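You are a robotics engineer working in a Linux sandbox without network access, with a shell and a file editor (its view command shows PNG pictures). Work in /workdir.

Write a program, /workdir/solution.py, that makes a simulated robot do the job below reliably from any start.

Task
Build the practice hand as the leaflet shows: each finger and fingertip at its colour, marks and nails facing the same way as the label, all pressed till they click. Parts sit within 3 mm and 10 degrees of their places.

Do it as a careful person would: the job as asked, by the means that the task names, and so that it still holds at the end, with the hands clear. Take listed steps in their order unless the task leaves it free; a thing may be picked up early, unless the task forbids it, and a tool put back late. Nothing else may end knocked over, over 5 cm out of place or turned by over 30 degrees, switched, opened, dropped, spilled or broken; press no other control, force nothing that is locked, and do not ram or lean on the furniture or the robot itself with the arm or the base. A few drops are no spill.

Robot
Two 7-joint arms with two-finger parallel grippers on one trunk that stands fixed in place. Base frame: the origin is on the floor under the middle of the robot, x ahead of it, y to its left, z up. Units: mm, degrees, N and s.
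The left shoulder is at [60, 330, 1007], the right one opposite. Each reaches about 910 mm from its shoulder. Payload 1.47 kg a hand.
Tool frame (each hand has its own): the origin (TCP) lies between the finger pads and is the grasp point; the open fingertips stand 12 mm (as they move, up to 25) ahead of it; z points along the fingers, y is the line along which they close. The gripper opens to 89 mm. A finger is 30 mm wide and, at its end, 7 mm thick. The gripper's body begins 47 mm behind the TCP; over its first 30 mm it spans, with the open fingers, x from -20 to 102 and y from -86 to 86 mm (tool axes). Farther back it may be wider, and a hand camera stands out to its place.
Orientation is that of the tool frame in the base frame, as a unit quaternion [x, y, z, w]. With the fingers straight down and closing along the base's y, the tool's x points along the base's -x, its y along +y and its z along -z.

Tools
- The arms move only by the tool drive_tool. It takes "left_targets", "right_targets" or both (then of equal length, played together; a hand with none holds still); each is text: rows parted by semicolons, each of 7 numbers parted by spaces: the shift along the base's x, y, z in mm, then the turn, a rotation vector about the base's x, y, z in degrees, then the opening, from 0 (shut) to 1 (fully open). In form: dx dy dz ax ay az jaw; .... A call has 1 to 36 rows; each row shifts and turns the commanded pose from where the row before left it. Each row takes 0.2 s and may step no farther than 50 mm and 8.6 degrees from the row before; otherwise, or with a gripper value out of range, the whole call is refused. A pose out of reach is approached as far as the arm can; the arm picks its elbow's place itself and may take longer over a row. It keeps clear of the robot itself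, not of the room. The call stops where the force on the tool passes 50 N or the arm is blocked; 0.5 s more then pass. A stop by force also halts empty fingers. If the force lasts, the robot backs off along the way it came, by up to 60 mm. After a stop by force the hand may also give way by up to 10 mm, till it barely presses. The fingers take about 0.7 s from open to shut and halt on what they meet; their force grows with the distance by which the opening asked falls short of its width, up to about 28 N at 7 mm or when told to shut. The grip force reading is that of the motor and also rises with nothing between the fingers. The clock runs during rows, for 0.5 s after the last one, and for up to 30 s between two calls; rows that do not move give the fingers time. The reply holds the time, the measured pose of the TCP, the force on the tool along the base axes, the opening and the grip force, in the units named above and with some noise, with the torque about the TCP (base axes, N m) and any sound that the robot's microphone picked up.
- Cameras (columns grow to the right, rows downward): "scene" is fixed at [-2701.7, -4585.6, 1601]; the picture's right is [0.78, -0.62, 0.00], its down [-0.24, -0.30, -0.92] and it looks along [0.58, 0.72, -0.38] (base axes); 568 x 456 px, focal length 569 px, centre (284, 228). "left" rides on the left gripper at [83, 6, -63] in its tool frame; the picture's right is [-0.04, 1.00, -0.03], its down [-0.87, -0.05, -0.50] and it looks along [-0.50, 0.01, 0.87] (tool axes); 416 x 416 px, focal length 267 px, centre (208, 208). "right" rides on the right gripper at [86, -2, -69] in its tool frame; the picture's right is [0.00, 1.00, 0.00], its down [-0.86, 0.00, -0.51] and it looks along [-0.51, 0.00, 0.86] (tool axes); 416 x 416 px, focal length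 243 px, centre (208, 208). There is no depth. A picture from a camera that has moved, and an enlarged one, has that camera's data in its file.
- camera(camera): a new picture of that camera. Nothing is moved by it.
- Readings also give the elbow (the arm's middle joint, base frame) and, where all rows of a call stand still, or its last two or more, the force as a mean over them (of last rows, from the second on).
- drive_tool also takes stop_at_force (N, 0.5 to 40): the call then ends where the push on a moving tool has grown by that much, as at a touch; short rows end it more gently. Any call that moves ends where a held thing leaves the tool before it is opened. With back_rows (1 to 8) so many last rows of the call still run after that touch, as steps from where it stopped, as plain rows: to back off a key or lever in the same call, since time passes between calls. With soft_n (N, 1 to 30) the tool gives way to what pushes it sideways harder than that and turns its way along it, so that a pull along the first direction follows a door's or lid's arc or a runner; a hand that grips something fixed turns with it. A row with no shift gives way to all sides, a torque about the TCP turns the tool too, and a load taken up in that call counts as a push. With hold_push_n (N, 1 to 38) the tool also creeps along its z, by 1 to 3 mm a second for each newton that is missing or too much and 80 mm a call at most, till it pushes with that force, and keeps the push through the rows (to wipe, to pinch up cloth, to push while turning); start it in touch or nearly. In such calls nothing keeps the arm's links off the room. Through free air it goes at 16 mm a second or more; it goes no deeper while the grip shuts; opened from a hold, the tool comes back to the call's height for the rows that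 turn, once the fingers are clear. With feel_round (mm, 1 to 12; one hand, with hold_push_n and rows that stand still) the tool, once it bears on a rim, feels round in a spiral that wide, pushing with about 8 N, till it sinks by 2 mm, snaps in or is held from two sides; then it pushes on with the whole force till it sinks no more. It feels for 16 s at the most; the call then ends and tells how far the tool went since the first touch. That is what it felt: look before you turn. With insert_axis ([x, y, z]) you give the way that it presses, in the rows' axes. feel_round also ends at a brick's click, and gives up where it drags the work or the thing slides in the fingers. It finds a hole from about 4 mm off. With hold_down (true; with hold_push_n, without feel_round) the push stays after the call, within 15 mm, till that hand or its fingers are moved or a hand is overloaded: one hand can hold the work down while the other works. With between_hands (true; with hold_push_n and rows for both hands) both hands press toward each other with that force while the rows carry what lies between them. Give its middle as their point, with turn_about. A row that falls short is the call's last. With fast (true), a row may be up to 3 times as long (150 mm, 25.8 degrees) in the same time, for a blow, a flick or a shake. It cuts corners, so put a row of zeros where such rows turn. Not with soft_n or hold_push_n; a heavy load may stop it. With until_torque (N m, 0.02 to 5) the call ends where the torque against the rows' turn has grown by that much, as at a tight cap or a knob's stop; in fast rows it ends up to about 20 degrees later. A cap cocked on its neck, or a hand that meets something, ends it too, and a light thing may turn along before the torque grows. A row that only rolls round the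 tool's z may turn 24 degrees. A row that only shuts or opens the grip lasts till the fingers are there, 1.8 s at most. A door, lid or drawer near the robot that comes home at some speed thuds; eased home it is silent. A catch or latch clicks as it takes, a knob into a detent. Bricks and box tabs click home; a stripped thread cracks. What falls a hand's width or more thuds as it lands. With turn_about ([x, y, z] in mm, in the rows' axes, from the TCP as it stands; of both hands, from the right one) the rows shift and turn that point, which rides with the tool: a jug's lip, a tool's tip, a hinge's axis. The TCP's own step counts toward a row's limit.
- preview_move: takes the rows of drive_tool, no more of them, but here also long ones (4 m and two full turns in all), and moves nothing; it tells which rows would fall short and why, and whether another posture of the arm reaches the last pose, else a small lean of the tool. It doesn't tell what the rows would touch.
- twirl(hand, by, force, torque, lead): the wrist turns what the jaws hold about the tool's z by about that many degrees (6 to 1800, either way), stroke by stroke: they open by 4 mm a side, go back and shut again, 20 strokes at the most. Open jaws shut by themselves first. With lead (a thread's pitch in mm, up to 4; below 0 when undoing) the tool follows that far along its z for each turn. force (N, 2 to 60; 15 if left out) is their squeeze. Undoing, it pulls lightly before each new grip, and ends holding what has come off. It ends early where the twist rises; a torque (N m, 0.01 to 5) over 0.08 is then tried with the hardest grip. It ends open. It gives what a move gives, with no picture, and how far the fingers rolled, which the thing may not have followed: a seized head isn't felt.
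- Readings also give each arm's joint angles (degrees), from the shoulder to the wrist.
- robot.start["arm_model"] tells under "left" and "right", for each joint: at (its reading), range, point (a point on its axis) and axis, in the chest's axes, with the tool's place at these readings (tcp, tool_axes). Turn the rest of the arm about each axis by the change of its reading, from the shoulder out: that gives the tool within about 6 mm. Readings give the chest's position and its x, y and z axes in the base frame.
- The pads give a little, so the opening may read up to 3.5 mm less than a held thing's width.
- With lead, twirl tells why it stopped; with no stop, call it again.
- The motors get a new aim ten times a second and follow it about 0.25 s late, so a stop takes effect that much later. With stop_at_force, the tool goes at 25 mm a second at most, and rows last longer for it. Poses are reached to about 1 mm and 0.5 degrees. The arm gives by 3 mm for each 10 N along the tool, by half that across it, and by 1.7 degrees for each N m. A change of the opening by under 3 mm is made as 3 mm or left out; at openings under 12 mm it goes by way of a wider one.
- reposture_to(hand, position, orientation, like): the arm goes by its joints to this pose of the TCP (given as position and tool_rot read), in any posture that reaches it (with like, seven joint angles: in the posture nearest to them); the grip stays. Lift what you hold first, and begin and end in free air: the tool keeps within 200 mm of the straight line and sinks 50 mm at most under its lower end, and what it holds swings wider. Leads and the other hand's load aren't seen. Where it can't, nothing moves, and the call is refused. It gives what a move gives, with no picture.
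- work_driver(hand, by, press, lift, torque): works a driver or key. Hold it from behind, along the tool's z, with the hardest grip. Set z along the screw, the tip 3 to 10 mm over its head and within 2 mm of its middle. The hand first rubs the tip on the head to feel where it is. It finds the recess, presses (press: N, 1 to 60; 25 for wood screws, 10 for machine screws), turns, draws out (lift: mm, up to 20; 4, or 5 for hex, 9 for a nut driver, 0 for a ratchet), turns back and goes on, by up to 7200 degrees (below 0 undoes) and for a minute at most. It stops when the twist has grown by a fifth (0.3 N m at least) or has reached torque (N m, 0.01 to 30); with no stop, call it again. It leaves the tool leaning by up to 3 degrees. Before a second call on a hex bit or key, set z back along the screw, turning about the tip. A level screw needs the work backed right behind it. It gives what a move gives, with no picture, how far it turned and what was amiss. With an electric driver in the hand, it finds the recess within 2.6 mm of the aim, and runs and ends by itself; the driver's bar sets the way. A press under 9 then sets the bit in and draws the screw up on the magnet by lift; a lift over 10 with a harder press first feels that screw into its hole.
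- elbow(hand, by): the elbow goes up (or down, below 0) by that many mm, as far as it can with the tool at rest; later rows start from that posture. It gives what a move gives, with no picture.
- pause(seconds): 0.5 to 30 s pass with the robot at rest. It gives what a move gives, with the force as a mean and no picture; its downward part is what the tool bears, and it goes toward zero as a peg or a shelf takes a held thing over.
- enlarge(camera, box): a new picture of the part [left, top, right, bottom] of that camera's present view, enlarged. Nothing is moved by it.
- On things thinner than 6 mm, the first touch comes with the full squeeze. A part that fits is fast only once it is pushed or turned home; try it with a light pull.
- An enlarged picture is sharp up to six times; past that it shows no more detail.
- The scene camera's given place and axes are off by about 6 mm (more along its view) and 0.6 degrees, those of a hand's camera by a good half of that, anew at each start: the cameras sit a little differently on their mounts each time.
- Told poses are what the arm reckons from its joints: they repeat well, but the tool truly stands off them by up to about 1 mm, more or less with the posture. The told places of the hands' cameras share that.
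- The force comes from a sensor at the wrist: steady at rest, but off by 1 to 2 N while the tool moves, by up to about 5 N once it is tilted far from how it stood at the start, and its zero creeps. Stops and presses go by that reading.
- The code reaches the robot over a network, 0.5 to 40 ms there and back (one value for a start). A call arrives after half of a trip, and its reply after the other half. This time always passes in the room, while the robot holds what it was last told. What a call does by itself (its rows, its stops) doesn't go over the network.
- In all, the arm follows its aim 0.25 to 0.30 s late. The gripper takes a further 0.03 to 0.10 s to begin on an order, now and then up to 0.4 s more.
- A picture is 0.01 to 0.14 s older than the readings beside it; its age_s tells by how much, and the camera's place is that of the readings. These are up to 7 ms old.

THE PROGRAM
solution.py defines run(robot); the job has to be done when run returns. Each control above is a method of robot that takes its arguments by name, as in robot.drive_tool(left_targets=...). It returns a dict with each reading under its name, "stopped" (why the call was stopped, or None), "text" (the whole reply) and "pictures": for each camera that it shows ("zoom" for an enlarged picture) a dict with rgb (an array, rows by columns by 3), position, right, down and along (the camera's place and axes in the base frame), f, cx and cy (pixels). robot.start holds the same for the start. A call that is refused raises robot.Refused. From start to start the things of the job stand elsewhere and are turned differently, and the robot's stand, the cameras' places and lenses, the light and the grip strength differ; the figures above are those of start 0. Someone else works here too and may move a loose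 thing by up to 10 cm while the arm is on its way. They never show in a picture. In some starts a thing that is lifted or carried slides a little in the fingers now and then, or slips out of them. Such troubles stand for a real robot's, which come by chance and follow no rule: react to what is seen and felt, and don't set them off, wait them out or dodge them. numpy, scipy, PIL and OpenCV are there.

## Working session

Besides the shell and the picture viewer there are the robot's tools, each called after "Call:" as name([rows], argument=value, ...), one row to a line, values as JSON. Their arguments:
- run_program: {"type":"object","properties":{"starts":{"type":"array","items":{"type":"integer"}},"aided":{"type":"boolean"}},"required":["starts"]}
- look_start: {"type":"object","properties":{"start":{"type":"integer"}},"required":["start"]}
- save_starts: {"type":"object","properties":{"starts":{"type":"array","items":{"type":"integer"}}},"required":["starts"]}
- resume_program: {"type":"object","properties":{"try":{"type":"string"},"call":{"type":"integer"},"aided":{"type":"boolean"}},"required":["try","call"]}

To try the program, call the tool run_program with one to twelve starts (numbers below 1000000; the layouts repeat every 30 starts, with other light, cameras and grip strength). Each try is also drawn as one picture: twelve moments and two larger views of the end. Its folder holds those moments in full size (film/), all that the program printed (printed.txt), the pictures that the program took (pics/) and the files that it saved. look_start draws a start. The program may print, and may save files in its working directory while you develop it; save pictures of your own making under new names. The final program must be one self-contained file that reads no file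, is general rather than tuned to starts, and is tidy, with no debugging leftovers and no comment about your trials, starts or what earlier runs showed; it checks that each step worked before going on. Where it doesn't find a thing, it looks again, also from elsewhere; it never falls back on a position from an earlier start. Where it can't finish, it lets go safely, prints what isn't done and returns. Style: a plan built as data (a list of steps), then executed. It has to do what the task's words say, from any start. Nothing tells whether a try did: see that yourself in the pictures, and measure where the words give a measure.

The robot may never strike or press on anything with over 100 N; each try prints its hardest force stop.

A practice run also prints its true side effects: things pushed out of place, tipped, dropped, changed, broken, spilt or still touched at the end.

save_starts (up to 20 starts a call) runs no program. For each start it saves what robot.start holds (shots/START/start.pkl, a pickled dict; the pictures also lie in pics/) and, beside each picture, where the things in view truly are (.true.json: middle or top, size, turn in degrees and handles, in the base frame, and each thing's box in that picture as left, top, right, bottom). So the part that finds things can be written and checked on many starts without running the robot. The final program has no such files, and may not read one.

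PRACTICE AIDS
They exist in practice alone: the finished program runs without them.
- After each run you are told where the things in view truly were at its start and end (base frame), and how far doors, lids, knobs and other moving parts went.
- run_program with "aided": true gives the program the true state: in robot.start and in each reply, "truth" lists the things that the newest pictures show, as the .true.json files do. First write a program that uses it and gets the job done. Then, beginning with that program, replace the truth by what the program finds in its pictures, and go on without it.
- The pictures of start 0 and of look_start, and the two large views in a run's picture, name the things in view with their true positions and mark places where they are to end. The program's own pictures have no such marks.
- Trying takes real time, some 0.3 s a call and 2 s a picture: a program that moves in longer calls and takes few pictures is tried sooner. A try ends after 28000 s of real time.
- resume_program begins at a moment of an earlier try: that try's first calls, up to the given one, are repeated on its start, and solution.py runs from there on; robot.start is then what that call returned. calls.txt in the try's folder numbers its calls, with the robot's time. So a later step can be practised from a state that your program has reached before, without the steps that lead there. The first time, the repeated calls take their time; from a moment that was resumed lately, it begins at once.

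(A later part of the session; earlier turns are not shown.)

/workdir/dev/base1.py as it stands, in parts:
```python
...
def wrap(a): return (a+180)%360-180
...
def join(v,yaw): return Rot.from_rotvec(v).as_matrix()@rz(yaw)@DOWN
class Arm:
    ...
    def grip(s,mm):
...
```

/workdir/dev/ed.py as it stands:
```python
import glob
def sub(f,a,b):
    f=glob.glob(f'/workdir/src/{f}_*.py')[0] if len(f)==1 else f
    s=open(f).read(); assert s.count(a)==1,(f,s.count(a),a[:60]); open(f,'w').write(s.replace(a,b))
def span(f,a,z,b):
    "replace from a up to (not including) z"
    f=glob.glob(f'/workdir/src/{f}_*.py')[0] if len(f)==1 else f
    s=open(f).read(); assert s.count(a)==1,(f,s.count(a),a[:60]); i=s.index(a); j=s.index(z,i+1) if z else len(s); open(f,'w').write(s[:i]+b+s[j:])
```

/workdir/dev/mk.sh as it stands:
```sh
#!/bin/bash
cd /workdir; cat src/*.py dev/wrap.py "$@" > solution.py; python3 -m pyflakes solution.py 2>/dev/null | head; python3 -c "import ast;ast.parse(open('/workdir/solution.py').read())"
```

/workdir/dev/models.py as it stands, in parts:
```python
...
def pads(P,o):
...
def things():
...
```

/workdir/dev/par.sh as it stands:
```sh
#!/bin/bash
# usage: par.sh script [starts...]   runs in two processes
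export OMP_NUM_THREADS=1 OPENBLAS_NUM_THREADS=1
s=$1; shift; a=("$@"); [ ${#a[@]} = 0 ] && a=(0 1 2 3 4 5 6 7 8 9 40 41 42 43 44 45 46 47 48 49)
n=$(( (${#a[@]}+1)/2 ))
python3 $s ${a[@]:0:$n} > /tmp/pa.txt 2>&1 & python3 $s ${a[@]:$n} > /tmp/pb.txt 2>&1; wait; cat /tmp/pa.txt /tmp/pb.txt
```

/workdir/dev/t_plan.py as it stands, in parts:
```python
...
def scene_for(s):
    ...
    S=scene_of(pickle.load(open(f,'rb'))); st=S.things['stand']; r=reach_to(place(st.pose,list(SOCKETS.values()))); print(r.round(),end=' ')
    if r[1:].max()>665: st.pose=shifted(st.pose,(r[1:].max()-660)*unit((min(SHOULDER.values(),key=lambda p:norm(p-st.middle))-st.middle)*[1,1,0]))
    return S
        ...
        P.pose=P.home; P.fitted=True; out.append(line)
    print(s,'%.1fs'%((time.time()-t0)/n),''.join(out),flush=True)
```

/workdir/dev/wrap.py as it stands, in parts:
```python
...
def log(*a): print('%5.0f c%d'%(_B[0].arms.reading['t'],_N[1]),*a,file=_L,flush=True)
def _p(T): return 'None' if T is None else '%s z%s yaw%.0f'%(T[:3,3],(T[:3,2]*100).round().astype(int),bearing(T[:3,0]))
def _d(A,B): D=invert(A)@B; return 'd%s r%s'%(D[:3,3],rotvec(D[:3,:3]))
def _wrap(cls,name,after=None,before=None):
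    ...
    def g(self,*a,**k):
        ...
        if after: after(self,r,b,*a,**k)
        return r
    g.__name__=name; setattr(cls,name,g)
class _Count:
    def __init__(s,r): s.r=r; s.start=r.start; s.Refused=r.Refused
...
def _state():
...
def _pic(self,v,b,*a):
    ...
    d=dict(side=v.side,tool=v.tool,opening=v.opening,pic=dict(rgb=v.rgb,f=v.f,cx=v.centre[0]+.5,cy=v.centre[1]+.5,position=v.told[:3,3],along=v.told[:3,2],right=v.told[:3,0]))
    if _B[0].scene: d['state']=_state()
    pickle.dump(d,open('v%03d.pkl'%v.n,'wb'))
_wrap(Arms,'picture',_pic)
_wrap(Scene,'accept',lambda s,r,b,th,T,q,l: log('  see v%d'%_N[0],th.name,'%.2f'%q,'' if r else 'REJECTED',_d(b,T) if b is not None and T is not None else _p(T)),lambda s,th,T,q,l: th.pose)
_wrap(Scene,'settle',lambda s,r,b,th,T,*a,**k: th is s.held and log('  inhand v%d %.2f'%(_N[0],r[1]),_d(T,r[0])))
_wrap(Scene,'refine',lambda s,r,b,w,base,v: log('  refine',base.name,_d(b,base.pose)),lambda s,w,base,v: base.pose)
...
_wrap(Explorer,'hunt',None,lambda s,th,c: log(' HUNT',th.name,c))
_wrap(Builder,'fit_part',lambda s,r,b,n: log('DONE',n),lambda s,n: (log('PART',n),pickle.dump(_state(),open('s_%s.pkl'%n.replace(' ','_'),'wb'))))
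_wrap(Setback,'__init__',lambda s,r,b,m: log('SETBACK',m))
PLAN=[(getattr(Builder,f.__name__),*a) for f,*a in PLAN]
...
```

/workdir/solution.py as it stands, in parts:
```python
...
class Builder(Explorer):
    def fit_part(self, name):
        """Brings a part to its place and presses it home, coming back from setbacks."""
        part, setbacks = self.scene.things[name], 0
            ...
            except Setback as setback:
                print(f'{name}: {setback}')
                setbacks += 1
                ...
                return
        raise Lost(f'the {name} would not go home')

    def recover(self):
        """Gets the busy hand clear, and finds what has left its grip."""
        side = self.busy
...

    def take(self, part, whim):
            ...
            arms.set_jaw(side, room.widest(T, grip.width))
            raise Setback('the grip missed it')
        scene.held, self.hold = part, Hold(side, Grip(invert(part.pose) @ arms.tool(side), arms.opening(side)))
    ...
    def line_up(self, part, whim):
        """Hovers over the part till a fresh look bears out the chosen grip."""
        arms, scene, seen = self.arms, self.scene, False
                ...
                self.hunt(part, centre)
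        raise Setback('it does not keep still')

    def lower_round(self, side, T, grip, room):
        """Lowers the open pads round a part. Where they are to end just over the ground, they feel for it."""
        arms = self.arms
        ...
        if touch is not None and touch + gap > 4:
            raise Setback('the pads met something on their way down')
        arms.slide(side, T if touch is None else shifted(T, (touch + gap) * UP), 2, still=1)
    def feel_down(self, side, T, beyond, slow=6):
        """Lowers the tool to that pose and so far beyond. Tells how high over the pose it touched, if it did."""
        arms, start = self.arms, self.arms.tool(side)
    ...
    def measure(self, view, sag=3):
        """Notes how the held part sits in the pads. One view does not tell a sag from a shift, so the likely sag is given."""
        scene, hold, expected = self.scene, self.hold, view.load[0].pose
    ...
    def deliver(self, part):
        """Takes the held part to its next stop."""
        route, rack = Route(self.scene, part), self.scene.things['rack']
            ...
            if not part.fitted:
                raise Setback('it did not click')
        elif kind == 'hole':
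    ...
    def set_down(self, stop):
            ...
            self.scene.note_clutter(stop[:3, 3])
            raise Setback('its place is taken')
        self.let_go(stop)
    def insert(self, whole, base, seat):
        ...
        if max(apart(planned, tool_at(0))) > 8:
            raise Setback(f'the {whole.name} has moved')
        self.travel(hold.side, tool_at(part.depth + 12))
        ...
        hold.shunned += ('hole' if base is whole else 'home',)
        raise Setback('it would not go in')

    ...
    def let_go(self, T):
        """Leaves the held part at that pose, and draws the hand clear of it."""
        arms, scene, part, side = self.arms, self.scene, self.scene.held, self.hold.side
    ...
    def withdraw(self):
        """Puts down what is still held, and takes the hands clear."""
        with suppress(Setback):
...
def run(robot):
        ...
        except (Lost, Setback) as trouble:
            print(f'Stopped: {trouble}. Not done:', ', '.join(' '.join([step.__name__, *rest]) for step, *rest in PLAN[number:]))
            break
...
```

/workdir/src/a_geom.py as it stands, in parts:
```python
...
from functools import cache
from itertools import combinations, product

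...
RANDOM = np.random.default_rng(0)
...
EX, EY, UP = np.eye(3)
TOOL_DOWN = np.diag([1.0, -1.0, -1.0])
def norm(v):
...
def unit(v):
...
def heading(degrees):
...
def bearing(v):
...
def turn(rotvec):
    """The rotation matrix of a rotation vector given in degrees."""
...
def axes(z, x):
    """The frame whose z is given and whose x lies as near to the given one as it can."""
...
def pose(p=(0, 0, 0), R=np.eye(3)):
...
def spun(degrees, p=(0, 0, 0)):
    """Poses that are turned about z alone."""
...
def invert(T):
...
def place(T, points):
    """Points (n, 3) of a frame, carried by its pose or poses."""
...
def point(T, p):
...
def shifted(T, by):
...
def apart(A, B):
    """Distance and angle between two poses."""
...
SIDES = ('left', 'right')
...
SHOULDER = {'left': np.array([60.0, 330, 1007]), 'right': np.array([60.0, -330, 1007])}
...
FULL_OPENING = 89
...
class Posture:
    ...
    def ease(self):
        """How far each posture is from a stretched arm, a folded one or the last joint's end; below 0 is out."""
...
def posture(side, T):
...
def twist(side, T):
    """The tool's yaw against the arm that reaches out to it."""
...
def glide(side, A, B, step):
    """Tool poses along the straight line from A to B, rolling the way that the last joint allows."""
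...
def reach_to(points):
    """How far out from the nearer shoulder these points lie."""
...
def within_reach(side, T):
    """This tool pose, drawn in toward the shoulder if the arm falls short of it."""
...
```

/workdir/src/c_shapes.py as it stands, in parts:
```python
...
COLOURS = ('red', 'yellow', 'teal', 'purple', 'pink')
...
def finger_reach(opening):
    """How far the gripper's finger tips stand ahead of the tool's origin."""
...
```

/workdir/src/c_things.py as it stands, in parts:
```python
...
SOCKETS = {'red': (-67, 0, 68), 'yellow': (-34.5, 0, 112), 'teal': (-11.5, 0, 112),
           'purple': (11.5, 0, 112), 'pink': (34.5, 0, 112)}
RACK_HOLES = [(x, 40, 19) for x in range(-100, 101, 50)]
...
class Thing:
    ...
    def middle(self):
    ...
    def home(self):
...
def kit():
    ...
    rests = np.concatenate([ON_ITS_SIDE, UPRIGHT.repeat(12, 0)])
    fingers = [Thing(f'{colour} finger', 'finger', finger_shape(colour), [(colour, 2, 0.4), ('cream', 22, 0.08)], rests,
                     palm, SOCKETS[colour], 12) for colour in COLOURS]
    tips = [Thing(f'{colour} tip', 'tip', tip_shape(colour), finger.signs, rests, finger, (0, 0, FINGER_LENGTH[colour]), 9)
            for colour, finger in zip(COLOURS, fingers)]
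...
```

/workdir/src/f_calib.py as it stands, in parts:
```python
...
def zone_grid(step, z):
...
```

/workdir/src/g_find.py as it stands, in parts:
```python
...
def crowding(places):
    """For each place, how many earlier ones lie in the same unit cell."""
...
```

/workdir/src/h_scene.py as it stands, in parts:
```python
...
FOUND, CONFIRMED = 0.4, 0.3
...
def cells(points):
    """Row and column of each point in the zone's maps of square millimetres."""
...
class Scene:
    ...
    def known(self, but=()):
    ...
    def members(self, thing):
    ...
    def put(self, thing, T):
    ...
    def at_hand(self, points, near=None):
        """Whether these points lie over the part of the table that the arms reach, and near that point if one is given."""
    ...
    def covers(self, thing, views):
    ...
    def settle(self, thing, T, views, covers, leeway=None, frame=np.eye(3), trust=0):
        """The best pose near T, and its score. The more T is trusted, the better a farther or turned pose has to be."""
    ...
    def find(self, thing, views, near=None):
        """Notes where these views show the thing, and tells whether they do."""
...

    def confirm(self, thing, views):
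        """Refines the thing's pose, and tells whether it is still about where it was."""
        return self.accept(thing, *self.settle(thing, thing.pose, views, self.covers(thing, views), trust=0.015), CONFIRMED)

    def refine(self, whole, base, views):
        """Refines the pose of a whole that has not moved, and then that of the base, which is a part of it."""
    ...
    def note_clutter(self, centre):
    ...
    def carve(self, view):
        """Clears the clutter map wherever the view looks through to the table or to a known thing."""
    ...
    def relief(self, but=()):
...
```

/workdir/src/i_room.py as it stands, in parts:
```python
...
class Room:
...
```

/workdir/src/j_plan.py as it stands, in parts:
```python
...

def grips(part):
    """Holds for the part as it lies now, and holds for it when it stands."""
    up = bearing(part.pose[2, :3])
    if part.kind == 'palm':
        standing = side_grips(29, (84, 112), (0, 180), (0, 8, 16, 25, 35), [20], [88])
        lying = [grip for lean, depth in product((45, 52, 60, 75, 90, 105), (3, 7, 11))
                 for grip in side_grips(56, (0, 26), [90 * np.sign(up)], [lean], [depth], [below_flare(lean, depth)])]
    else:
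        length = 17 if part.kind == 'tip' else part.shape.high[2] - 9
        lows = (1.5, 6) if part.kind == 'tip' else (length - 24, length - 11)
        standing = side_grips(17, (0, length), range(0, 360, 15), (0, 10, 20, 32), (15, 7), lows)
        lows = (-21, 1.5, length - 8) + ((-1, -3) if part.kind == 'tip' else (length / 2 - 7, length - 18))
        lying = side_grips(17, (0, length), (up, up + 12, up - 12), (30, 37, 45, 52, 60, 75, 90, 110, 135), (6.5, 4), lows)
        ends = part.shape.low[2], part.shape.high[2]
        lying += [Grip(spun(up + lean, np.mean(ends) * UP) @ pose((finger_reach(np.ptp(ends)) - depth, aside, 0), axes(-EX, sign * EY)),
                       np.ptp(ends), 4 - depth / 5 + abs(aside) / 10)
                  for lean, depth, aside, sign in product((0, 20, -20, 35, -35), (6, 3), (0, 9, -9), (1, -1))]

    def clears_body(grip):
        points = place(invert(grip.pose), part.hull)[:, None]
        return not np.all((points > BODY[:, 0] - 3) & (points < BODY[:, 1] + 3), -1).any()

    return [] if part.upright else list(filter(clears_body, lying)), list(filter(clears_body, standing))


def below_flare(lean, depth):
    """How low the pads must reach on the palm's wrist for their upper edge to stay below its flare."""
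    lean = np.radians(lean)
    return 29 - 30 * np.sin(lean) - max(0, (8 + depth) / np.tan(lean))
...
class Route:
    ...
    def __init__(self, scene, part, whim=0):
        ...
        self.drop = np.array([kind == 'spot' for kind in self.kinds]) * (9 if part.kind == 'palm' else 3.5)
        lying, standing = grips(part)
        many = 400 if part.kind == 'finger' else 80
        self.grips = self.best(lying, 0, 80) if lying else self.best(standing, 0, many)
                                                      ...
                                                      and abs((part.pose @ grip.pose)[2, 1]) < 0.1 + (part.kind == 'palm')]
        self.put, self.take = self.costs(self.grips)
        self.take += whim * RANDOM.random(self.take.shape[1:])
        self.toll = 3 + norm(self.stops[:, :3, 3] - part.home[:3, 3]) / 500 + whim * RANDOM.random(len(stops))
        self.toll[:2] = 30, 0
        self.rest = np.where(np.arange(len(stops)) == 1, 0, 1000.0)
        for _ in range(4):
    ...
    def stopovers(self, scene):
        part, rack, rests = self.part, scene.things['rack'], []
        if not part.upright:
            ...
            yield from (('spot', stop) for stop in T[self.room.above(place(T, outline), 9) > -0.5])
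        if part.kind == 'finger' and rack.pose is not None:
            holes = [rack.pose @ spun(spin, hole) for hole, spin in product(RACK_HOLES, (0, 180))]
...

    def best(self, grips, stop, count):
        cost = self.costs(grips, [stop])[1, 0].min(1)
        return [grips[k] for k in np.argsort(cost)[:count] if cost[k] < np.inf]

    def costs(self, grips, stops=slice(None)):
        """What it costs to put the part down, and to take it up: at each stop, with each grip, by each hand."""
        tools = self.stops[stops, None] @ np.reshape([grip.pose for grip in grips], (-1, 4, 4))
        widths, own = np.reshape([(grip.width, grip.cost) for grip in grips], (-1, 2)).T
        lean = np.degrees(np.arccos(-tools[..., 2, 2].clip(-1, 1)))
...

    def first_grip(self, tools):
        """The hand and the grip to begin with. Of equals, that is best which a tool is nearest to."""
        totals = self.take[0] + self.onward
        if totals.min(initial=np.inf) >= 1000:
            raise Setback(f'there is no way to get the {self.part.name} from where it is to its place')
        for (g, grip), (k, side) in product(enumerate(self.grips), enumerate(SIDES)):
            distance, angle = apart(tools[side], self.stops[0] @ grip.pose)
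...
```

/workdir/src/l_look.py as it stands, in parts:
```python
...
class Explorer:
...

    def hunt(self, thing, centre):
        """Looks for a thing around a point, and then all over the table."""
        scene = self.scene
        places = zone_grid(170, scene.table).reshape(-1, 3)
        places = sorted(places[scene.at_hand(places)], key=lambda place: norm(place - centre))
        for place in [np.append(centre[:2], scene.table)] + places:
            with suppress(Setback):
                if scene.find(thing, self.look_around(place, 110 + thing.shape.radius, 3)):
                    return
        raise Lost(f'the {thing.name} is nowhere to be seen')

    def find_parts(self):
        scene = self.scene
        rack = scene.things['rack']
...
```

View /workdir/pics/m.png

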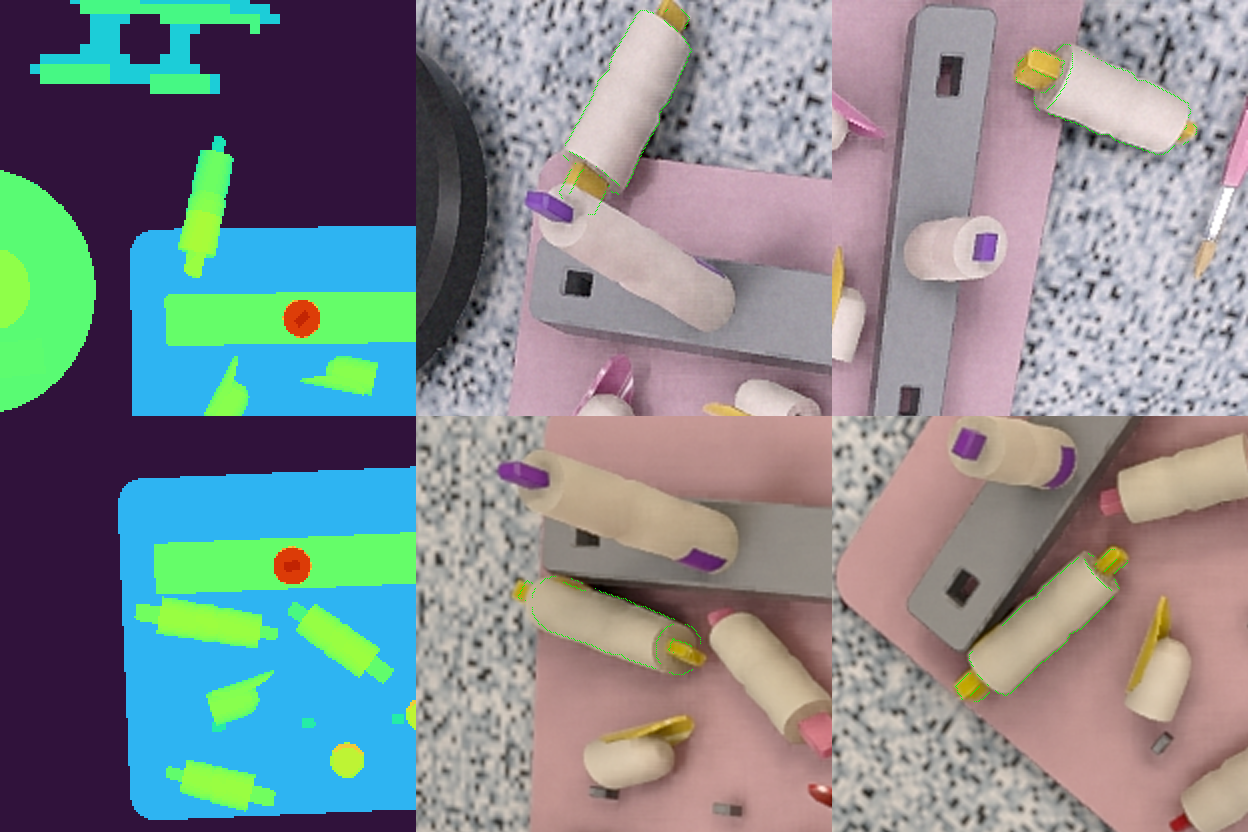

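```bash
cd /workdir && export OMP_NUM_THREADS=1 OPENBLAS_NUM_THREADS=1 && cat > /tmp/e.py <<'EOF'
exec(open('/workdir/dev/ed.py').read())
span('j',"        lows = (-21, 1.5, length - 8)","        ends = part",'''        lying = side_grips(17, (0, length), up + np.arange(-18, 19, 9), (30, 37, 45, 52, 60, 70, 80, 90, 100, 110, 120, 135, 150),
                           (6.5, 4), np.arange(-22.5, length - 4, 3 if part.kind == 'tip' else 4))
''')
span('j',"    def best(","    def costs(",'''    def best(self, grips, stop, count):
        """Those grips that are cheapest at this stop: so many for each way of turning the tool."""
        cost = self.costs(grips, [stop])[1, 0].min(1)
        grips = [grips[k] for k in np.argsort(cost) if cost[k] < np.inf]
        turns = np.reshape([grip.pose[:3, 1:3] for grip in grips], (-1, 6))
        return [grip for grip, rank in zip(grips, crowding(9.1 * turns + 10.5)) if rank < count]

''')
span('j',"        many = 400 if","        self.put, self.take",'''        self.grips = self.best(lying, 0, 3) if lying else self.best(standing, 0, 2)
        self.grips += self.best(standing, 1, 2)
        self.grips += [grip for grip in lying if grip.pose[2, 2] < -0.4 and grip.cost < 0.6
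                       and abs((part.pose @ grip.pose)[2, 1]) < 0.1 + (part.kind == 'palm')]
''')
sub('/workdir/dev/t_plan.py',"if r[1:].max()>665: st.pose=shifted(st.pose,(r[1:].max()-660)","r[0]-=15\n    if r.max()>665: st.pose=shifted(st.pose,(r.max()-660)")
sub('/workdir/dev/t_plan.py',"print(s,'%.1fs'","print(s,len(R.grips),'%.1fs'")
EOF
python3 /tmp/e.py; timeout 575 dev/par.sh dev/t_plan.py 49 45 60 47
```

```text
[674. 686. 695. 705. 716.] 49 284 1.9s paP:l0>H0 teF:r10>o10 l10>H10 yeF:r21>s31 r60>o30 l10>H10 reF:r53>o37 r10>o10 l10>H10 piF:r10>s10 r60>o30 r10>H10 puF:l10>H10 teT:r52>H37 yeT:NOWAY(4,60) reT:NOWAY(263,71) piT:r9>s9 r60>H30 puT:NOWAY(398,8) 
[739. 707. 684. 661. 638.] 45 163 1.8s paP:l34>s60 l0>H0 teF:r20>H20 yeF:l9>s9 l30>o60 r10>o10 l10>H10 reF:NOWAY(51,8) piF:r9>s9 r60>H30 puF:r20>H20 teT:r54>H37 yeT:NOWAY(143,14) reT:NOWAY(238,10) piT:r9>s9 r60>H30 puT:l20>s20 l0>H0 
[596. 587. 582. 578. 575.] 60 136 2.0s paP:l34>s60 l0>H0 teF:r10>o10 l0>H0 yeF:NOWAY(0,74) reF:l0>s0 l60>o30 l0>H0 piF:l9>s9 l30>o60 l0>H0 puF:l0>H0 teT:r60>s30 l0>H0 yeT:NOWAY(225,68) reT:l10>s10 l0>H0 piT:l1>H0 puT:NOWAY(169,14) 
[598. 590. 584. 580. 577.] 47 153 1.8s paP:l5>s5 l34>s60 l0>H0 teF:r0>H0 yeF:r1>s0 r38>o52 r0>H0 reF:r30>o60 r0>H0 piF:r19>s20 r38>o52 r10>H10 puF:r10>H10 teT:NOWAY(230,417) yeT:NOWAY(219,113) reT:NOWAY(122,128) piT:r14>s13 l60>H30 puT:NOWAY(181,8) 
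```

```bash
cd /workdir && export OMP_NUM_THREADS=1 OPENBLAS_NUM_THREADS=1 && cat > /tmp/e.py <<'EOF'
exec(open('/workdir/dev/ed.py').read())
span('j',"def grips(part):","def below_flare",'''def grips(part):
    """Holds for the part when it stands, the usual ones for it as it lies now, and further ones for tight places."""
    up, further = bearing(part.pose[2, :3]), []
    if part.kind == 'palm':
        standing = side_grips(29, (84, 112), (0, 180), (0, 8, 16, 25, 35), [20], [88])
        lying = [grip for lean, depth in product((45, 52, 60, 75, 90, 105, 120), (3, 7, 11))
                 for grip in side_grips(56, (0, 26), [90 * np.sign(up)], [lean], [depth], [below_flare(lean, depth)])]
    else:
        length = 17 if part.kind == 'tip' else part.shape.high[2] - 9
        lows = (1.5, 6) if part.kind == 'tip' else (length - 24, length - 11)
        standing = side_grips(17, (0, length), range(0, 360, 15), (0, 10, 20, 32), (15, 7), lows)
        lows = (1.5, length - 8) + ((-1, -3) if part.kind == 'tip' else (length / 2 - 7, length - 18))
        lying = side_grips(17, (0, length), [up], (30, 37, 45, 52, 60), (6.5, 4), lows)
        further = side_grips(17, (0, length), up + np.arange(-18, 19, 9), (30, 37, 45, 52, 60, *range(70, 151, 10)),
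                             (6.5, 4), np.arange(-22.5, length - 4, 4))
        ends = part.shape.low[2], part.shape.high[2]
        further += [Grip(spun(up + lean, np.mean(ends) * UP) @ pose((finger_reach(np.ptp(ends)) - depth, aside, 0), axes(-EX, sign * EY)),
                         np.ptp(ends), 4 - depth / 5 + abs(aside) / 10)
                    for lean, depth, aside, sign in product((0, 20, -20, 35, -35), (6, 3), (0, 9, -9), (1, -1))]

    def clears_body(grip):
        points = place(invert(grip.pose), part.hull)[:, None]
        return not np.all((points > BODY[:, 0] - 3) & (points < BODY[:, 1] + 3), -1).any()

    return [list(filter(clears_body, group)) for group in ((standing, [], []) if part.upright else (standing, lying, further))]


''')
span('j',"    def best(","    def costs(",'''    def best(self, grips, stop, count):
        """So many grips that are cheap at this stop, with the tool turned in as many ways as may be."""
        cost = self.costs(grips, [stop])[1, 0].min(1)
        grips = [grips[k] for k in np.argsort(cost) if cost[k] < np.inf]
        rank = crowding(9.1 * np.reshape([grip.pose[:3, 1:3] for grip in grips], (-1, 6)) + 10.5)
        return [grips[k] for k in np.argsort(np.sort(cost)[:len(rank)] + rank / 2)[:count]]

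''')
span('j',"        lying, standing = grips(part)","        self.put, self.take",'''        standing, lying, further = grips(part)
        many = 400 if part.kind == 'finger' else 100
        self.grips = lying + self.best(standing, 1, many) + (self.best(further, 0, 120) if lying else self.best(standing, 0, many))
''')
EOF
python3 /tmp/e.py; timeout 575 dev/par.sh dev/t_plan.py 49 45 60 47
```

```text
[674. 686. 695. 705. 716.] 49 112 1.6s paP:l0>H0 teF:r10>o10 l10>H10 yeF:r21>s31 r60>o30 l20>H20 reF:r53>o37 r10>o10 l10>H10 piF:r10>s10 r60>o30 r10>H10 puF:l10>H10 teT:l59>s30 l0>H0 yeT:rE1>s0 l60>s30 l0>H0 reT:l60>s30 l0>H0 piT:l0>s0 l53>s37 l0>H0 puT:l59>s30 l0>H0 
[739. 707. 684. 661. 638.] 45 106 1.5s paP:l34>s60 l0>H0 teF:r20>H20 yeF:l9>s9 l30>o60 r10>o10 l10>H10 reF:NOWAY(120,8) piF:r9>s9 r60>H30 puF:r20>H20 teT:l61>s30 l0>H0 yeT:r30>s60 l0>H0 reT:l10>s10 l60>s30 l0>H0 piT:r9>s9 r60>H30 puT:l20>s20 l0>H0 
[596. 587. 582. 578. 575.] 60 118 1.6s paP:l34>s60 l0>H0 teF:r10>o10 l0>H0 yeF:NOWAY(0,92) reF:l0>s0 l60>o30 l0>H0 piF:l9>s9 l30>o60 l0>H0 puF:l0>H0 teT:r60>s30 l0>H0 yeT:r30>s60 l0>H0 reT:l10>s10 l0>H0 piT:l1>H0 puT:l54>s37 l0>H0 
[598. 590. 584. 580. 577.] 47 112 1.6s paP:l5>s5 l34>s60 l0>H0 teF:r0>H0 yeF:r1>s0 r38>o52 r0>H0 reF:r30>o60 r0>H0 piF:r19>s20 r38>o52 r10>H10 puF:r10>H10 teT:r10>s10 r60>s30 l0>H0 yeT:r0>s0 r60>s30 r0>H0 reT:r13>s13 r60>s30 r0>H0 piT:r9>s9 r60>s30 l0>H0 puT:r30>s60 l0>H0 
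```

```bash
cd /workdir && export OMP_NUM_THREADS=1 OPENBLAS_NUM_THREADS=1 && cat > /tmp/a.py <<'EOF'
import sys; sys.argv=sys.argv[:1]
exec(open('/workdir/dev/t_plan.py').read())
S=scene_for(45)
for n in ('palm','teal finger','yellow finger'): P=S.things[n]; P.pose=P.home; P.fitted=True
P=S.things['red finger']; R=Route(S,P); print(S.things['stand'].pose,S.things['rack'].pose)
H=[k for k,n in enumerate(R.kinds) if n=='hole']; print(reach_to(R.stops[H,:3,3]))
for g in np.flatnonzero(np.isfinite(R.take[1]).any(1)):
    G=R.grips[g].pose; print(G[:3,2],G[:3,0],point(G,25*UP),R.take[1,g],np.isfinite(R.take[H,g]).T.astype(int).tolist(), posture('left',R.stops[H]@G).spare.round())
EOF
python3 /tmp/a.py
```

```text
[739. 707. 684. 661. 638.] [[ -0.97  -0.26  -0.   635.65]
 [  0.26  -0.97   0.   133.93]
 [ -0.    -0.     1.   766.74]
 [  0.     0.     0.     1.  ]] [[   0.05    1.     -0.    658.97]
 [  -1.      0.05   -0.   -130.98]
 [  -0.      0.      1.    765.51]
 [   0.      0.      0.      1.  ]]
[701.89 701.89 669.76 669.76 658.82 658.82 651.55 651.55]
[ 0.  0. -1.] [-1.  0.  0.] [-8.   0.   9.9] [1.07  inf] [[0, 0, 0, 0, 0, 0, 0, 0], [1, 1, 1, 1, 1, 1, 1, 1]] [  -2.  -11.  -59.  -69.  -91. -102. -124. -135.]
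[ 0.  0. -1.] [-0.87  0.5   0.  ] [-6.93  4.   22.9 ] [1.55  inf] [[0, 0, 0, 0, 0, 0, 0, 0], [1, 1, 1, 1, 1, 1, 1, 1]] [  -8.   -8.  -64.  -67.  -96.  -99. -129. -133.]
[ 0.  0. -1.] [-0.97 -0.26  0.  ] [-7.73 -2.07 22.9 ] [1.57  inf] [[0, 0, 0, 0, 0, 0, 0, 0], [1, 1, 1, 1, 1, 1, 1, 1]] [  -2.  -14.  -59.  -72.  -91. -104. -124. -138.]
[ 0.  0. -1.] [-0.97  0.26  0.  ] [-7.73  2.07 22.9 ] [1.58  inf] [[0, 0, 0, 0, 0, 0, 0, 0], [1, 1, 1, 1, 1, 1, 1, 1]] [  -6.  -10.  -62.  -69.  -94. -101. -127. -135.]
[ 0.  0. -1.] [-1.  0.  0.] [-8.   0.  22.9] [1.59  inf] [[0, 0, 0, 0, 0, 0, 0, 0], [1, 1, 1, 1, 1, 1, 1, 1]] [  -4.  -12.  -61.  -71.  -92. -103. -126. -137.]
[ 0.  0. -1.] [-0.87  0.5   0.  ] [-6.93  4.    9.9 ] [2.54  inf] [[0, 0, 0, 0, 0, 0, 0, 0], [1, 1, 1, 1, 1, 1, 1, 1]] [  -6.   -7.  -63.  -66.  -95.  -98. -128. -132.]
[ 0.  0. -1.] [-0.97 -0.26  0.  ] [-7.73 -2.07  9.9 ] [2.56  inf] [[0, 0, 0, 0, 0, 0, 0, 0], [1, 1, 1, 1, 1, 1, 1, 1]] [  -1.  -13.  -58.  -71.  -90. -103. -123. -137.]
[ 0.  0. -1.] [-0.97  0.26  0.  ] [-7.73  2.07  9.9 ] [2.57  inf] [[0, 0, 0, 0, 0, 0, 0, 0], [1, 1, 1, 1, 1, 1, 1, 1]] [  -4.   -9.  -61.  -68.  -93. -100. -126. -134.]
```

```bash
cd /workdir && export OMP_NUM_THREADS=1 OPENBLAS_NUM_THREADS=1 && cat > /tmp/e.py <<'EOF'
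exec(open('/workdir/dev/ed.py').read())
sub('j',"part, rack, rests = self.part, scene.things['rack'], []","part, rests = self.part, []")
span('j',"        if part.kind == 'finger' and rack.pose","    def best(",'''        if part.kind == 'finger':
            for name, holes in ('rack', RACK_HOLES), ('palm', sorted(set(SOCKETS.values()) - {part.seat})):
                T = np.array([scene.things[name].pose @ spun(spin, hole) for hole, spin in product(holes, (0, 180))])
                yield from ((name, stop) for stop in T[self.room.above(T[:, None, :3, 3], 11) > -3])

''')
sub('j',"        self.toll[:2] = 30, 0\n","        self.toll += 12 * np.equal(self.kinds, 'palm')\n        self.toll[:2] = 30, 0\n")
sub('j',"""    def first_grip(self, tools):""","""    def exists(self):
        return (self.take[0] + self.onward).min(initial=np.inf) < 1000

    def first_grip(self, tools):""")
sub('j',"""        if totals.min(initial=np.inf) >= 1000:
            raise Setback(f'there is no way to get the {self.part.name} from where it is to its place')
""","")
open('/workdir/src/j_plan.py','a').write('''

# ---------------------------------------------------------------- how to push a thing along the table

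def free_shifts(scene, thing, longest):
    """The level shifts that take the thing neither into another one nor to the table's edge."""
    shifts = heading(np.arange(0.0, 360, 10))[:, None] * np.arange(5, longest + 1, 5)[:, None]
    points = place(thing.pose, thing.shape.corners[::3, 0])
    room = Room(scene.relief([other for other in scene.known() if other.round and not other.upright] + scene.members(thing)))
    moved = points + shifts[:, :, None]
    free = (room.above(moved, 1) > min(room.above(points, 1), 0) - 3) & (scene.inland[cells(moved)].min(-1) > 25)
    return shifts[np.minimum.accumulate(free, 1)]


def push_stroke(scene, thing, by):
    """The hand whose shut pads can push the thing by that much, and the two ends of its stroke; or None."""
    hull, way, strokes = place(thing.pose, thing.hull), unit(by), {}
    crowded, cleared = Room(scene.relief()), Room(scene.relief(scene.members(thing)))
    rear = np.append(thing.middle[:2], hull[:, 2].min()) + way * ((hull - thing.middle) @ way).min()
    for side, yaw, lean in product(SIDES, range(0, 360, 90), (0, 10, 20, 30)):
        R = turn(lean * unit(np.cross(rear - SHOULDER[side], UP))) @ turn((bearing(way) + yaw) * UP) @ TOOL_DOWN
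        touching = rear - way * (9 if yaw % 180 else 15) - finger_reach(0) * R[:, 2]
        path = pose(touching + way * np.linspace(-16, norm(by), 20)[:, None], R)
        rise = 2 - min(cleared.headroom(path, 0, 0, 1).min(), crowded.headroom(path[0], 0, 0, 3), crowded.above(place(path[0], hull_points(BODY, 14)), 22))
        path = shifted(path, rise * UP)
        if rise < 16 and posture(side, shifted(path, 40 * UP)).ease().min() > 0 and crowded.arm_headroom(side, path).min() > 0:
            strokes[rise + lean / 10 + abs(twist(side, path[0])) / 200] = side, path[0], path[-1]
    return strokes[min(strokes)] if strokes else None
''')
span('l',"    def hunt(","    def find_parts",'''    def hunt(self, thing, centre):
        """Looks for a thing around a point, and then all over the table."""
        scene = self.scene
        spots = zone_grid(170, scene.table).reshape(-1, 3)
        spots = sorted(spots[scene.at_hand(spots)], key=lambda spot: norm(spot - centre))
        for spot in [np.append(centre[:2], scene.table)] + spots:
            with suppress(Setback):
                views = self.look_around(spot, 110 + thing.shape.radius, 3)
                if thing.pose is not None and scene.confirm(thing, views, FOUND) or scene.find(thing, views):
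                    return
        raise Lost(f'the {thing.name} is nowhere to be seen')

''')
sub('h',"def confirm(self, thing, views):","def confirm(self, thing, views, least=CONFIRMED):")
sub('h',"trust=0.015), CONFIRMED)","trust=0.015), least)")
EOF
python3 /tmp/e.py
cat > src/m_build.py <<'EOF'


# ---------------------------------------------------------------- taking, inserting and pressing

TRIES = 20
EASY_REACH = 660


class Builder(Explorer):

    def __init__(self, robot):
        super().__init__(robot)
        self.stand_drawn_by = np.zeros(3)

    def fit_part(self, name):
        """Brings a part to its place and presses it home, coming back from setbacks."""
        part, setbacks = self.scene.things[name], 0
        for _ in range(TRIES):
            try:
                if part.pose is None:
                    self.hunt(part, part.home[:3, 3])
                if not self.hold:
                    self.take(part, whim=setbacks / 2)
                if self.hold:
                    self.deliver(part)
            except Setback as setback:
                print(f'{name}: {setback}')
                setbacks += 1
                self.recover()
            if part.fitted:
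                return
        raise Lost(f'the {name} would not go home')

    def recover(self):
        """Gets the busy hand clear, and finds what has left its grip."""
        side = self.busy
        self.arms.slide(side, within_reach(side, shifted(self.arms.tool(side), 20 * UP)), 5, stop_at_force=15)
        try:
            self.check_hold()
        except Setback:
            part, self.scene.held, self.hold = self.scene.held, None, None
            self.hunt(part, self.arms.tool(side)[:3, 3])

    def take(self, part, whim):
        arms, scene = self.arms, self.scene
        side, grip, room = self.line_up(part, whim)
        T = part.pose @ grip.pose
        arms.set_jaw(side, room.widest(T, grip.width))
        self.lower_round(side, T, grip, room)
        if not 0.6 * grip.width < arms.set_jaw(side, 0) < grip.width + 6:
            arms.set_jaw(side, room.widest(T, grip.width))
            raise Setback('the grip missed it')
        scene.held, self.hold = part, Hold(side, Grip(invert(part.pose) @ arms.tool(side), arms.opening(side)))
        self.measure(self.look_at_load(), sag=0.6)
        if arms.shift(side, 15 * UP, 4, stop_at_force=14) and apart(part.pose, part.home)[0] < 2:
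            self.let_go(part.home)
            part.fitted = True
        else:
            arms.shift(side, 25 * UP, 10)
            self.check_hold()

    def line_up(self, part, whim):
        """Hovers over the part till a fresh look bears out the chosen grip."""
        arms, scene, seen = self.arms, self.scene, False
        for _ in range(6):
            route = Route(scene, part, 0 if seen else whim)
            if not route.exists():
                self.make_way(part)
                raise Setback('there was no room to take it')
            side, grip = route.first_grip({side: arms.tool(side) for side in SIDES})
            T = part.pose @ grip.pose
            top = place(part.pose, part.hull)[:, 2].max() - point(T, 25 * UP)[2]
            hover = within_reach(side, shifted(T, (top + 20 + part.shape.radius / 2) * UP))
            if seen and side == self.busy and max(apart(arms.tool(side), hover)) < 25:
                arms.slide(side, hover, 5, stop_at_force=6)
                return side, grip, route.room
            arms.jaw[side] = min(grip.width + 40, FULL_OPENING)
            self.travel(side, hover)
            seen = scene.confirm(part, [self.look(side, around(part.middle, part.shape.radius + 22))])
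            if not seen:
                self.hunt(part, part.middle)
        raise Setback('it does not keep still')

    def lower_round(self, side, T, grip, room):
        """Lowers the open pads round a part. Where they are to end just over the ground, they feel for it."""
        arms = self.arms
        gap = room.headroom(T, grip.width, grip.width + 5) + (finger_reach(arms.jaw[side]) - finger_reach(grip.width)) * T[2, 2]
        touch = self.feel_down(side, T, beyond=gap + 2.5 if gap < 4 else 0)
        if touch is not None and touch + gap > 4:
            raise Setback('the pads met something on their way down')
        arms.slide(side, T if touch is None else shifted(T, (touch + gap) * UP), 2, still=1)

    def feel_down(self, side, T, beyond, slow=6):
        """Lowers the tool to that pose and so far beyond. Tells how high over the pose it touched, if it did."""
        arms, start = self.arms, self.arms.commanded(side)
        heights = np.minimum([30, slow, -beyond], start[2, 3] - T[2, 3])
        stops = [start, *shifted(T, heights[:, None] * UP)]
        if arms.drive(side, [P for A, B, step in zip(stops, stops[1:], (5, 5, 1.5)) for P in glide(side, A, B, step)], stop_at_force=3.5):
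            return arms.tool(side)[2, 3] - T[2, 3]

    def look_at_load(self, *more):
        side = self.hold.side
        return self.look(side, np.vstack([place(self.arms.tool(side), self.load(side) * 1.2), *more]))

    def measure(self, view, sag=3):
        """Notes how the held part sits in the pads. One view does not tell a sag from a shift, so the likely sag is given."""
        scene, hold, expected = self.scene, self.hold, view.load[0].pose
        T, score = scene.settle(scene.held, expected, [view], scene.covers(scene.held, [view]), (sag, 1, 1, 8, 8, 4),
                                axes(view.tool[:3, 1], UP), trust=0.025)
        if score > 0.25:
            hold.grip, view.load[0].pose = replace(hold.grip, pose=invert(T) @ view.tool), T

    def deliver(self, part):
        """Takes the held part to its next stop."""
        scene, clicks = self.scene, self.arms.clicks
        kind, stop = Route(scene, part).next_stop(self.hold.side, self.hold.grip, self.hold.shunned)
        if kind in ('start', 'spot'):
            return self.set_down(stop)
        base = part.base if kind == 'home' else scene.things[kind]
        seat = invert(base.pose) @ stop
        if not self.insert(base, seat, force=10 if kind == 'home' else 6):
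            self.hold.shunned += (kind,)
            raise Setback('it would not go in')
        if kind != 'home':
            self.let_go(base.pose @ seat)
            return scene.confirm(part, self.look_around(part.middle, 60, 2))
        self.press(clicks)
        self.let_go(part.home)
        part.fitted = self.arms.clicks > clicks
        if not part.fitted:
            raise Setback('it did not click')

    def set_down(self, stop):
        side, planned = self.hold.side, self.hold.grip.pose
        self.travel(side, shifted(stop @ planned, 30 * UP))
        self.measure(self.look_at_load())
        if max(apart(planned, self.hold.grip.pose)) > 8:
            raise Setback('it has shifted in the grip')
        touch = self.feel_down(side, stop @ self.hold.grip.pose, beyond=8, slow=10)
        self.check_hold()
        if touch is not None and touch > 12:
            self.scene.note_clutter(stop[:3, 3])
            raise Setback('its place is taken')
        self.let_go(stop)

    def insert(self, base, seat, force):
        """Puts the held part into a seat on the base, with no more than that force. Tells whether it went in."""
        arms, scene, hold, part = self.arms, self.scene, self.hold, self.scene.held
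        whole = scene.whole() if base.fitted else base

        def tool_at(height, spin=0):
            return shifted(base.pose @ seat @ spun(spin) @ hold.grip.pose, height * UP)

        planned = tool_at(0)
        self.travel(hold.side, tool_at(part.depth + 60))
        afar = self.look(hold.side, around(point(base.pose, seat[:3, 3]), 110))
        if not scene.confirm(whole, [afar], CONFIRMED - 0.05):
            self.hunt(whole, whole.middle)
        if max(apart(planned, tool_at(0))) > 8:
            raise Setback(f'the {whole.name} has moved')
        self.travel(hold.side, tool_at(part.depth + 14))
        for spin in (0, 0, 6, -6):
            near = self.look_at_load(around(point(base.pose, seat[:3, 3]), 30 if part.round else 65))
            self.measure(near)
            scene.refine(whole, base, [near, afar])
            if max(apart(planned, tool_at(0))) > 10:
                raise Setback('it has shifted in the grip')
            arms.slide(hold.side, tool_at(part.depth + 5, spin), 3, stop_at_force=6)
            self.feel_down(hold.side, tool_at(0, spin), beyond=2, slow=30)
            if self.work_in(tool_at(0), force):
                return True
            arms.shift(hold.side, (tool_at(part.depth + 12) - arms.tool(hold.side))[2, 3] * UP, 3)

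    def work_in(self, seated, force):
        """Pushes, and then feels round, till the held part has left the rim. Tells whether it has."""
        arms, side, depth = self.arms, self.hold.side, self.scene.held.depth
        touch, clicks = (arms.tool(side) - seated)[2, 3], arms.clicks
        if touch < depth / 2:
            return True
        for search in (False, True):
            if search:
                arms.drive(side, hold_push_n=force, feel_round=5, insert_axis=[0, 0, -1])
            arms.drive(side, still=14, hold_push_n=force, soft_n=1, insert_axis=[0, 0, -1])
            self.check_hold()
            if arms.clicks > clicks or (arms.tool(side) - seated)[2, 3] < max(0.72 * depth, min(touch - 3, depth)):
                return True

    def press(self, clicks):
        """Presses harder and harder till the part clicks, or slides in the pads."""
        arms, side = self.arms, self.hold.side
        lowest = (self.scene.held.home @ self.hold.grip.pose)[2, 3] - 4
        for force in (16, 25, 32, 38):
            if arms.clicks == clicks and arms.tool(side)[2, 3] > lowest:
                arms.drive(side, still=12, hold_push_n=force, soft_n=2, insert_axis=[0, 0, -1])

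    def let_go(self, T):
        """Leaves the held part at that pose, and draws the hand clear of it."""
        arms, scene, part, side = self.arms, self.scene, self.scene.held, self.hold.side
        tool = arms.tool(side)
        arms.set_jaw(side, Room(scene.relief()).widest(tool, self.hold.grip.width))
        part.pose, scene.held, self.hold = T, None, None
        if part.kind == 'palm':
            arms.shift(side, -60 * tool[:3, 2], 10, still=1)
        else:
            arms.shift(side, (place(T, part.hull)[:, 2].max() + 15 - point(tool, 25 * UP)[2]) * UP, 10, still=1)

    def push(self, thing, shifts):
        """Pushes a thing along the table by the first of these shifts that there is room for. Tells how far it went."""
        arms, scene, before = self.arms, self.scene, thing.middle
        for by in shifts:
            if stroke := push_stroke(scene, thing, by):
                side, start, end = stroke
                arms.jaw[side] = 0
                self.travel(side, shifted(start, 35 * UP))
                touch = self.feel_down(side, start, beyond=0)
                if touch is None or touch < 3:
                    arms.slide(side, shifted(end, (0 if touch is None else touch + 1) * UP), 4, stop_at_force=25)
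                    scene.put(thing, shifted(thing.pose, by + (arms.tool(side) - end)[:3, 3] * [1, 1, 0]))
                    arms.shift(side, -12 * unit(by), 4, stop_at_force=10)
                arms.shift(side, 30 * UP, 5, stop_at_force=10)
                self.hunt(scene.whole() if thing.fitted else thing, thing.middle)
                break
        return thing.middle - before

    def make_way(self, part):
        """Where no grip takes the part home: looks afresh, then draws the stand nearer or pushes the part aside."""
        scene = self.scene

        def helps(by):
            before, part.pose = part.pose, shifted(part.pose, by)
            exists, part.pose = Route(scene, part).exists(), before
            return exists

        for view in self.look_around(part.middle, 170, 4):
            scene.carve(view)
        self.hunt(part, part.middle)
        self.draw_stand_near()
        if not helps(0):
            thing = scene.things['rack'] if part.upright and part.round else part
            shifts = [by for by in RANDOM.permutation(free_shifts(scene, thing, 20)) if norm(by) > 12]
            self.push(thing, chain(filter(helps, shifts[:20]), shifts * (thing is part)))

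    def draw_stand_near(self):
        """Pushes the stand toward the robot, if the hand's places lie beyond easy reach."""
        stand = self.scene.things['stand']
        for _ in range(3):
            shifts = np.vstack([np.zeros(3), free_shifts(self.scene, stand, 90)])
            lack = np.maximum(reach_to(place(stand.pose, list(SOCKETS.values())) + shifts[:, None]).max(1) - EASY_REACH, 0)
            order = np.argsort(lack + norm(shifts) / 4)
            self.stand_drawn_by += self.push(stand, shifts[order][lack[order] < lack[0] - 9][:40])

    def put_stand_back(self):
        stand = self.scene.things['stand']
        for _ in range(3):
            if norm(self.stand_drawn_by) > 25:
                shifts = free_shifts(self.scene, stand, 90)
                left = norm(self.stand_drawn_by + shifts)
                order = np.argsort(left)
                self.stand_drawn_by += self.push(stand, shifts[order][left[order] < norm(self.stand_drawn_by) - 10][:80])

    def inspect(self):
        """Looks at the finished hand from three sides."""
        scene = self.scene
        views = self.look_around(scene.whole().middle, 130, 3, tilt=45)
        scene.confirm(scene.whole(), views)
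        for part in scene.members(scene.things['stand'])[1:]:
            T, score = scene.settle(part, part.home, views, scene.covers(part, views), trust=0.05)
            distance, angle = apart(T, part.home)
            if score < CONFIRMED / 2 or distance > 3 or angle > 10:
                print(f'The {part.name} clicked, but it does not look right in its place.')

    def withdraw(self):
        """Puts down what is still held, and takes the hands clear."""
        if self.hold:
            with suppress(Setback):
                self.set_down(self.scene.held.pose)
        if self.busy:
            with suppress(Setback):
                self.travel(self.busy, PARKED[self.busy])


# ---------------------------------------------------------------- the job

ORDER = ('teal', 'yellow', 'red', 'pink', 'purple')
PLAN = [
    ('survey',),
    ('find_parts',),
    ('draw_stand_near',),
    ('fit_part', 'palm'),
    *(('fit_part', f'{colour} finger') for colour in ORDER),
    *(('fit_part', f'{colour} tip') for colour in ORDER),
    ('put_stand_back',),
    ('inspect',),
]


def run(robot):
    builder = Builder(robot)
    for number, (step, *arguments) in enumerate(PLAN):
        try:
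            getattr(builder, step)(*arguments)
        except (Lost, Setback, robot.Refused) as trouble:
            print(f'Stopped: {trouble}. Not done:', ', '.join(' '.join(step).replace('_', ' ') for step in PLAN[number:]))
            break
    builder.withdraw()
EOF
sed -i 's/^from itertools import combinations, product/from itertools import chain, combinations, product/' src/a_geom.py
sed -i '/^PLAN=/d' dev/wrap.py
python3 - <<'EOF'
exec(open('/workdir/dev/ed.py').read())
W='/workdir/dev/wrap.py'
sub(W,"_wrap(Setback,","_wrap(Builder,'push',lambda s,r,b,th,sh: r.any() and log(' PUSHED',th.name,r))\n_wrap(Setback,")
sub(W,"            return r\n        return g\n","""            if n=='enlarge': _T.clear(); _T.update({t['name']:t for t in (r.get('truth') or []) if isinstance(t,dict) and 'name' in t})
            if n=='drive_tool' and r['stopped'] and k.get('stop_at_force')!=3.5: log('   STOP',k.get('stop_at_force'),r['stopped'][:150])
            return r
        return g
_T={}
_TN={'rack':'pink parts board','stand':'practice hand stand','palm':'plastic palm','red finger':'plastic thumb','yellow finger':'plastic index finger','teal finger':'plastic long finger','purple finger':'plastic ring finger','pink finger':'plastic little finger',**{c+' tip':c+' fingertip' for c in COLOURS}}
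def _err(th,T):
    t=_T.get(_TN.get(th.name))
    try: return '' if t is None or T is None or th.kind=='stand' else 'err%s'%(point(T,th.shape.middle)-t['centre']).round().astype(int)
    except Exception: return ''
""")
sub(W,"_d(b,T) if b is not None and T is not None else _p(T))","_d(b,T) if b is not None and T is not None else _p(T),_err(th,T))")
sub(W,"_d(T,r[0])))","_d(T,r[0]),_err(th,r[0])))")
sub(W,"    if _B[0].scene: d['state']=_state()","    d['truth']=dict(_T)\n    if _B[0].scene: d['state']=_state()")
EOF
python3 -c "
import json,glob;f=glob.glob('/workdir/shots/*/pics/*.true.json')[0];d=json.load(open(f));print(str(d)[:400])"; grep -n "truth" dev/collect.py | head -5; dev/mk.sh
```

```text
{'time_s': 0.0, 'things': [{'name': 'practice hand stand', 'centre': [614.0, -6.0, 786.0], 'size': [124.0, 124.0, 46.0], 'yaw': 80.0, 'tilt': 0, 'foot_top_z': [763.0, 809.0]}, {'name': 'plastic palm', 'centre': [656.0, 244.0, 786.0], 'size': [126.0, 38.0, 112.0], 'yaw': -128.0, 'tilt': 94, 'foot_top_z': [762.0, 809.0], 'box': [123, 238, 134, 244]}, {'name': 'plastic thumb', 'centre': [596.0, -294.
25:    truth={}
28:        for t in r.get('truth',[]): truth[t['name']]=t
30:    for t in robot.start.get('truth',[]): truth[t['name']]=t
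50:                b=truth['pink parts board']
54:                    if n in truth: zoom(s,n.split()[-1],truth[n]['centre'],200)
```

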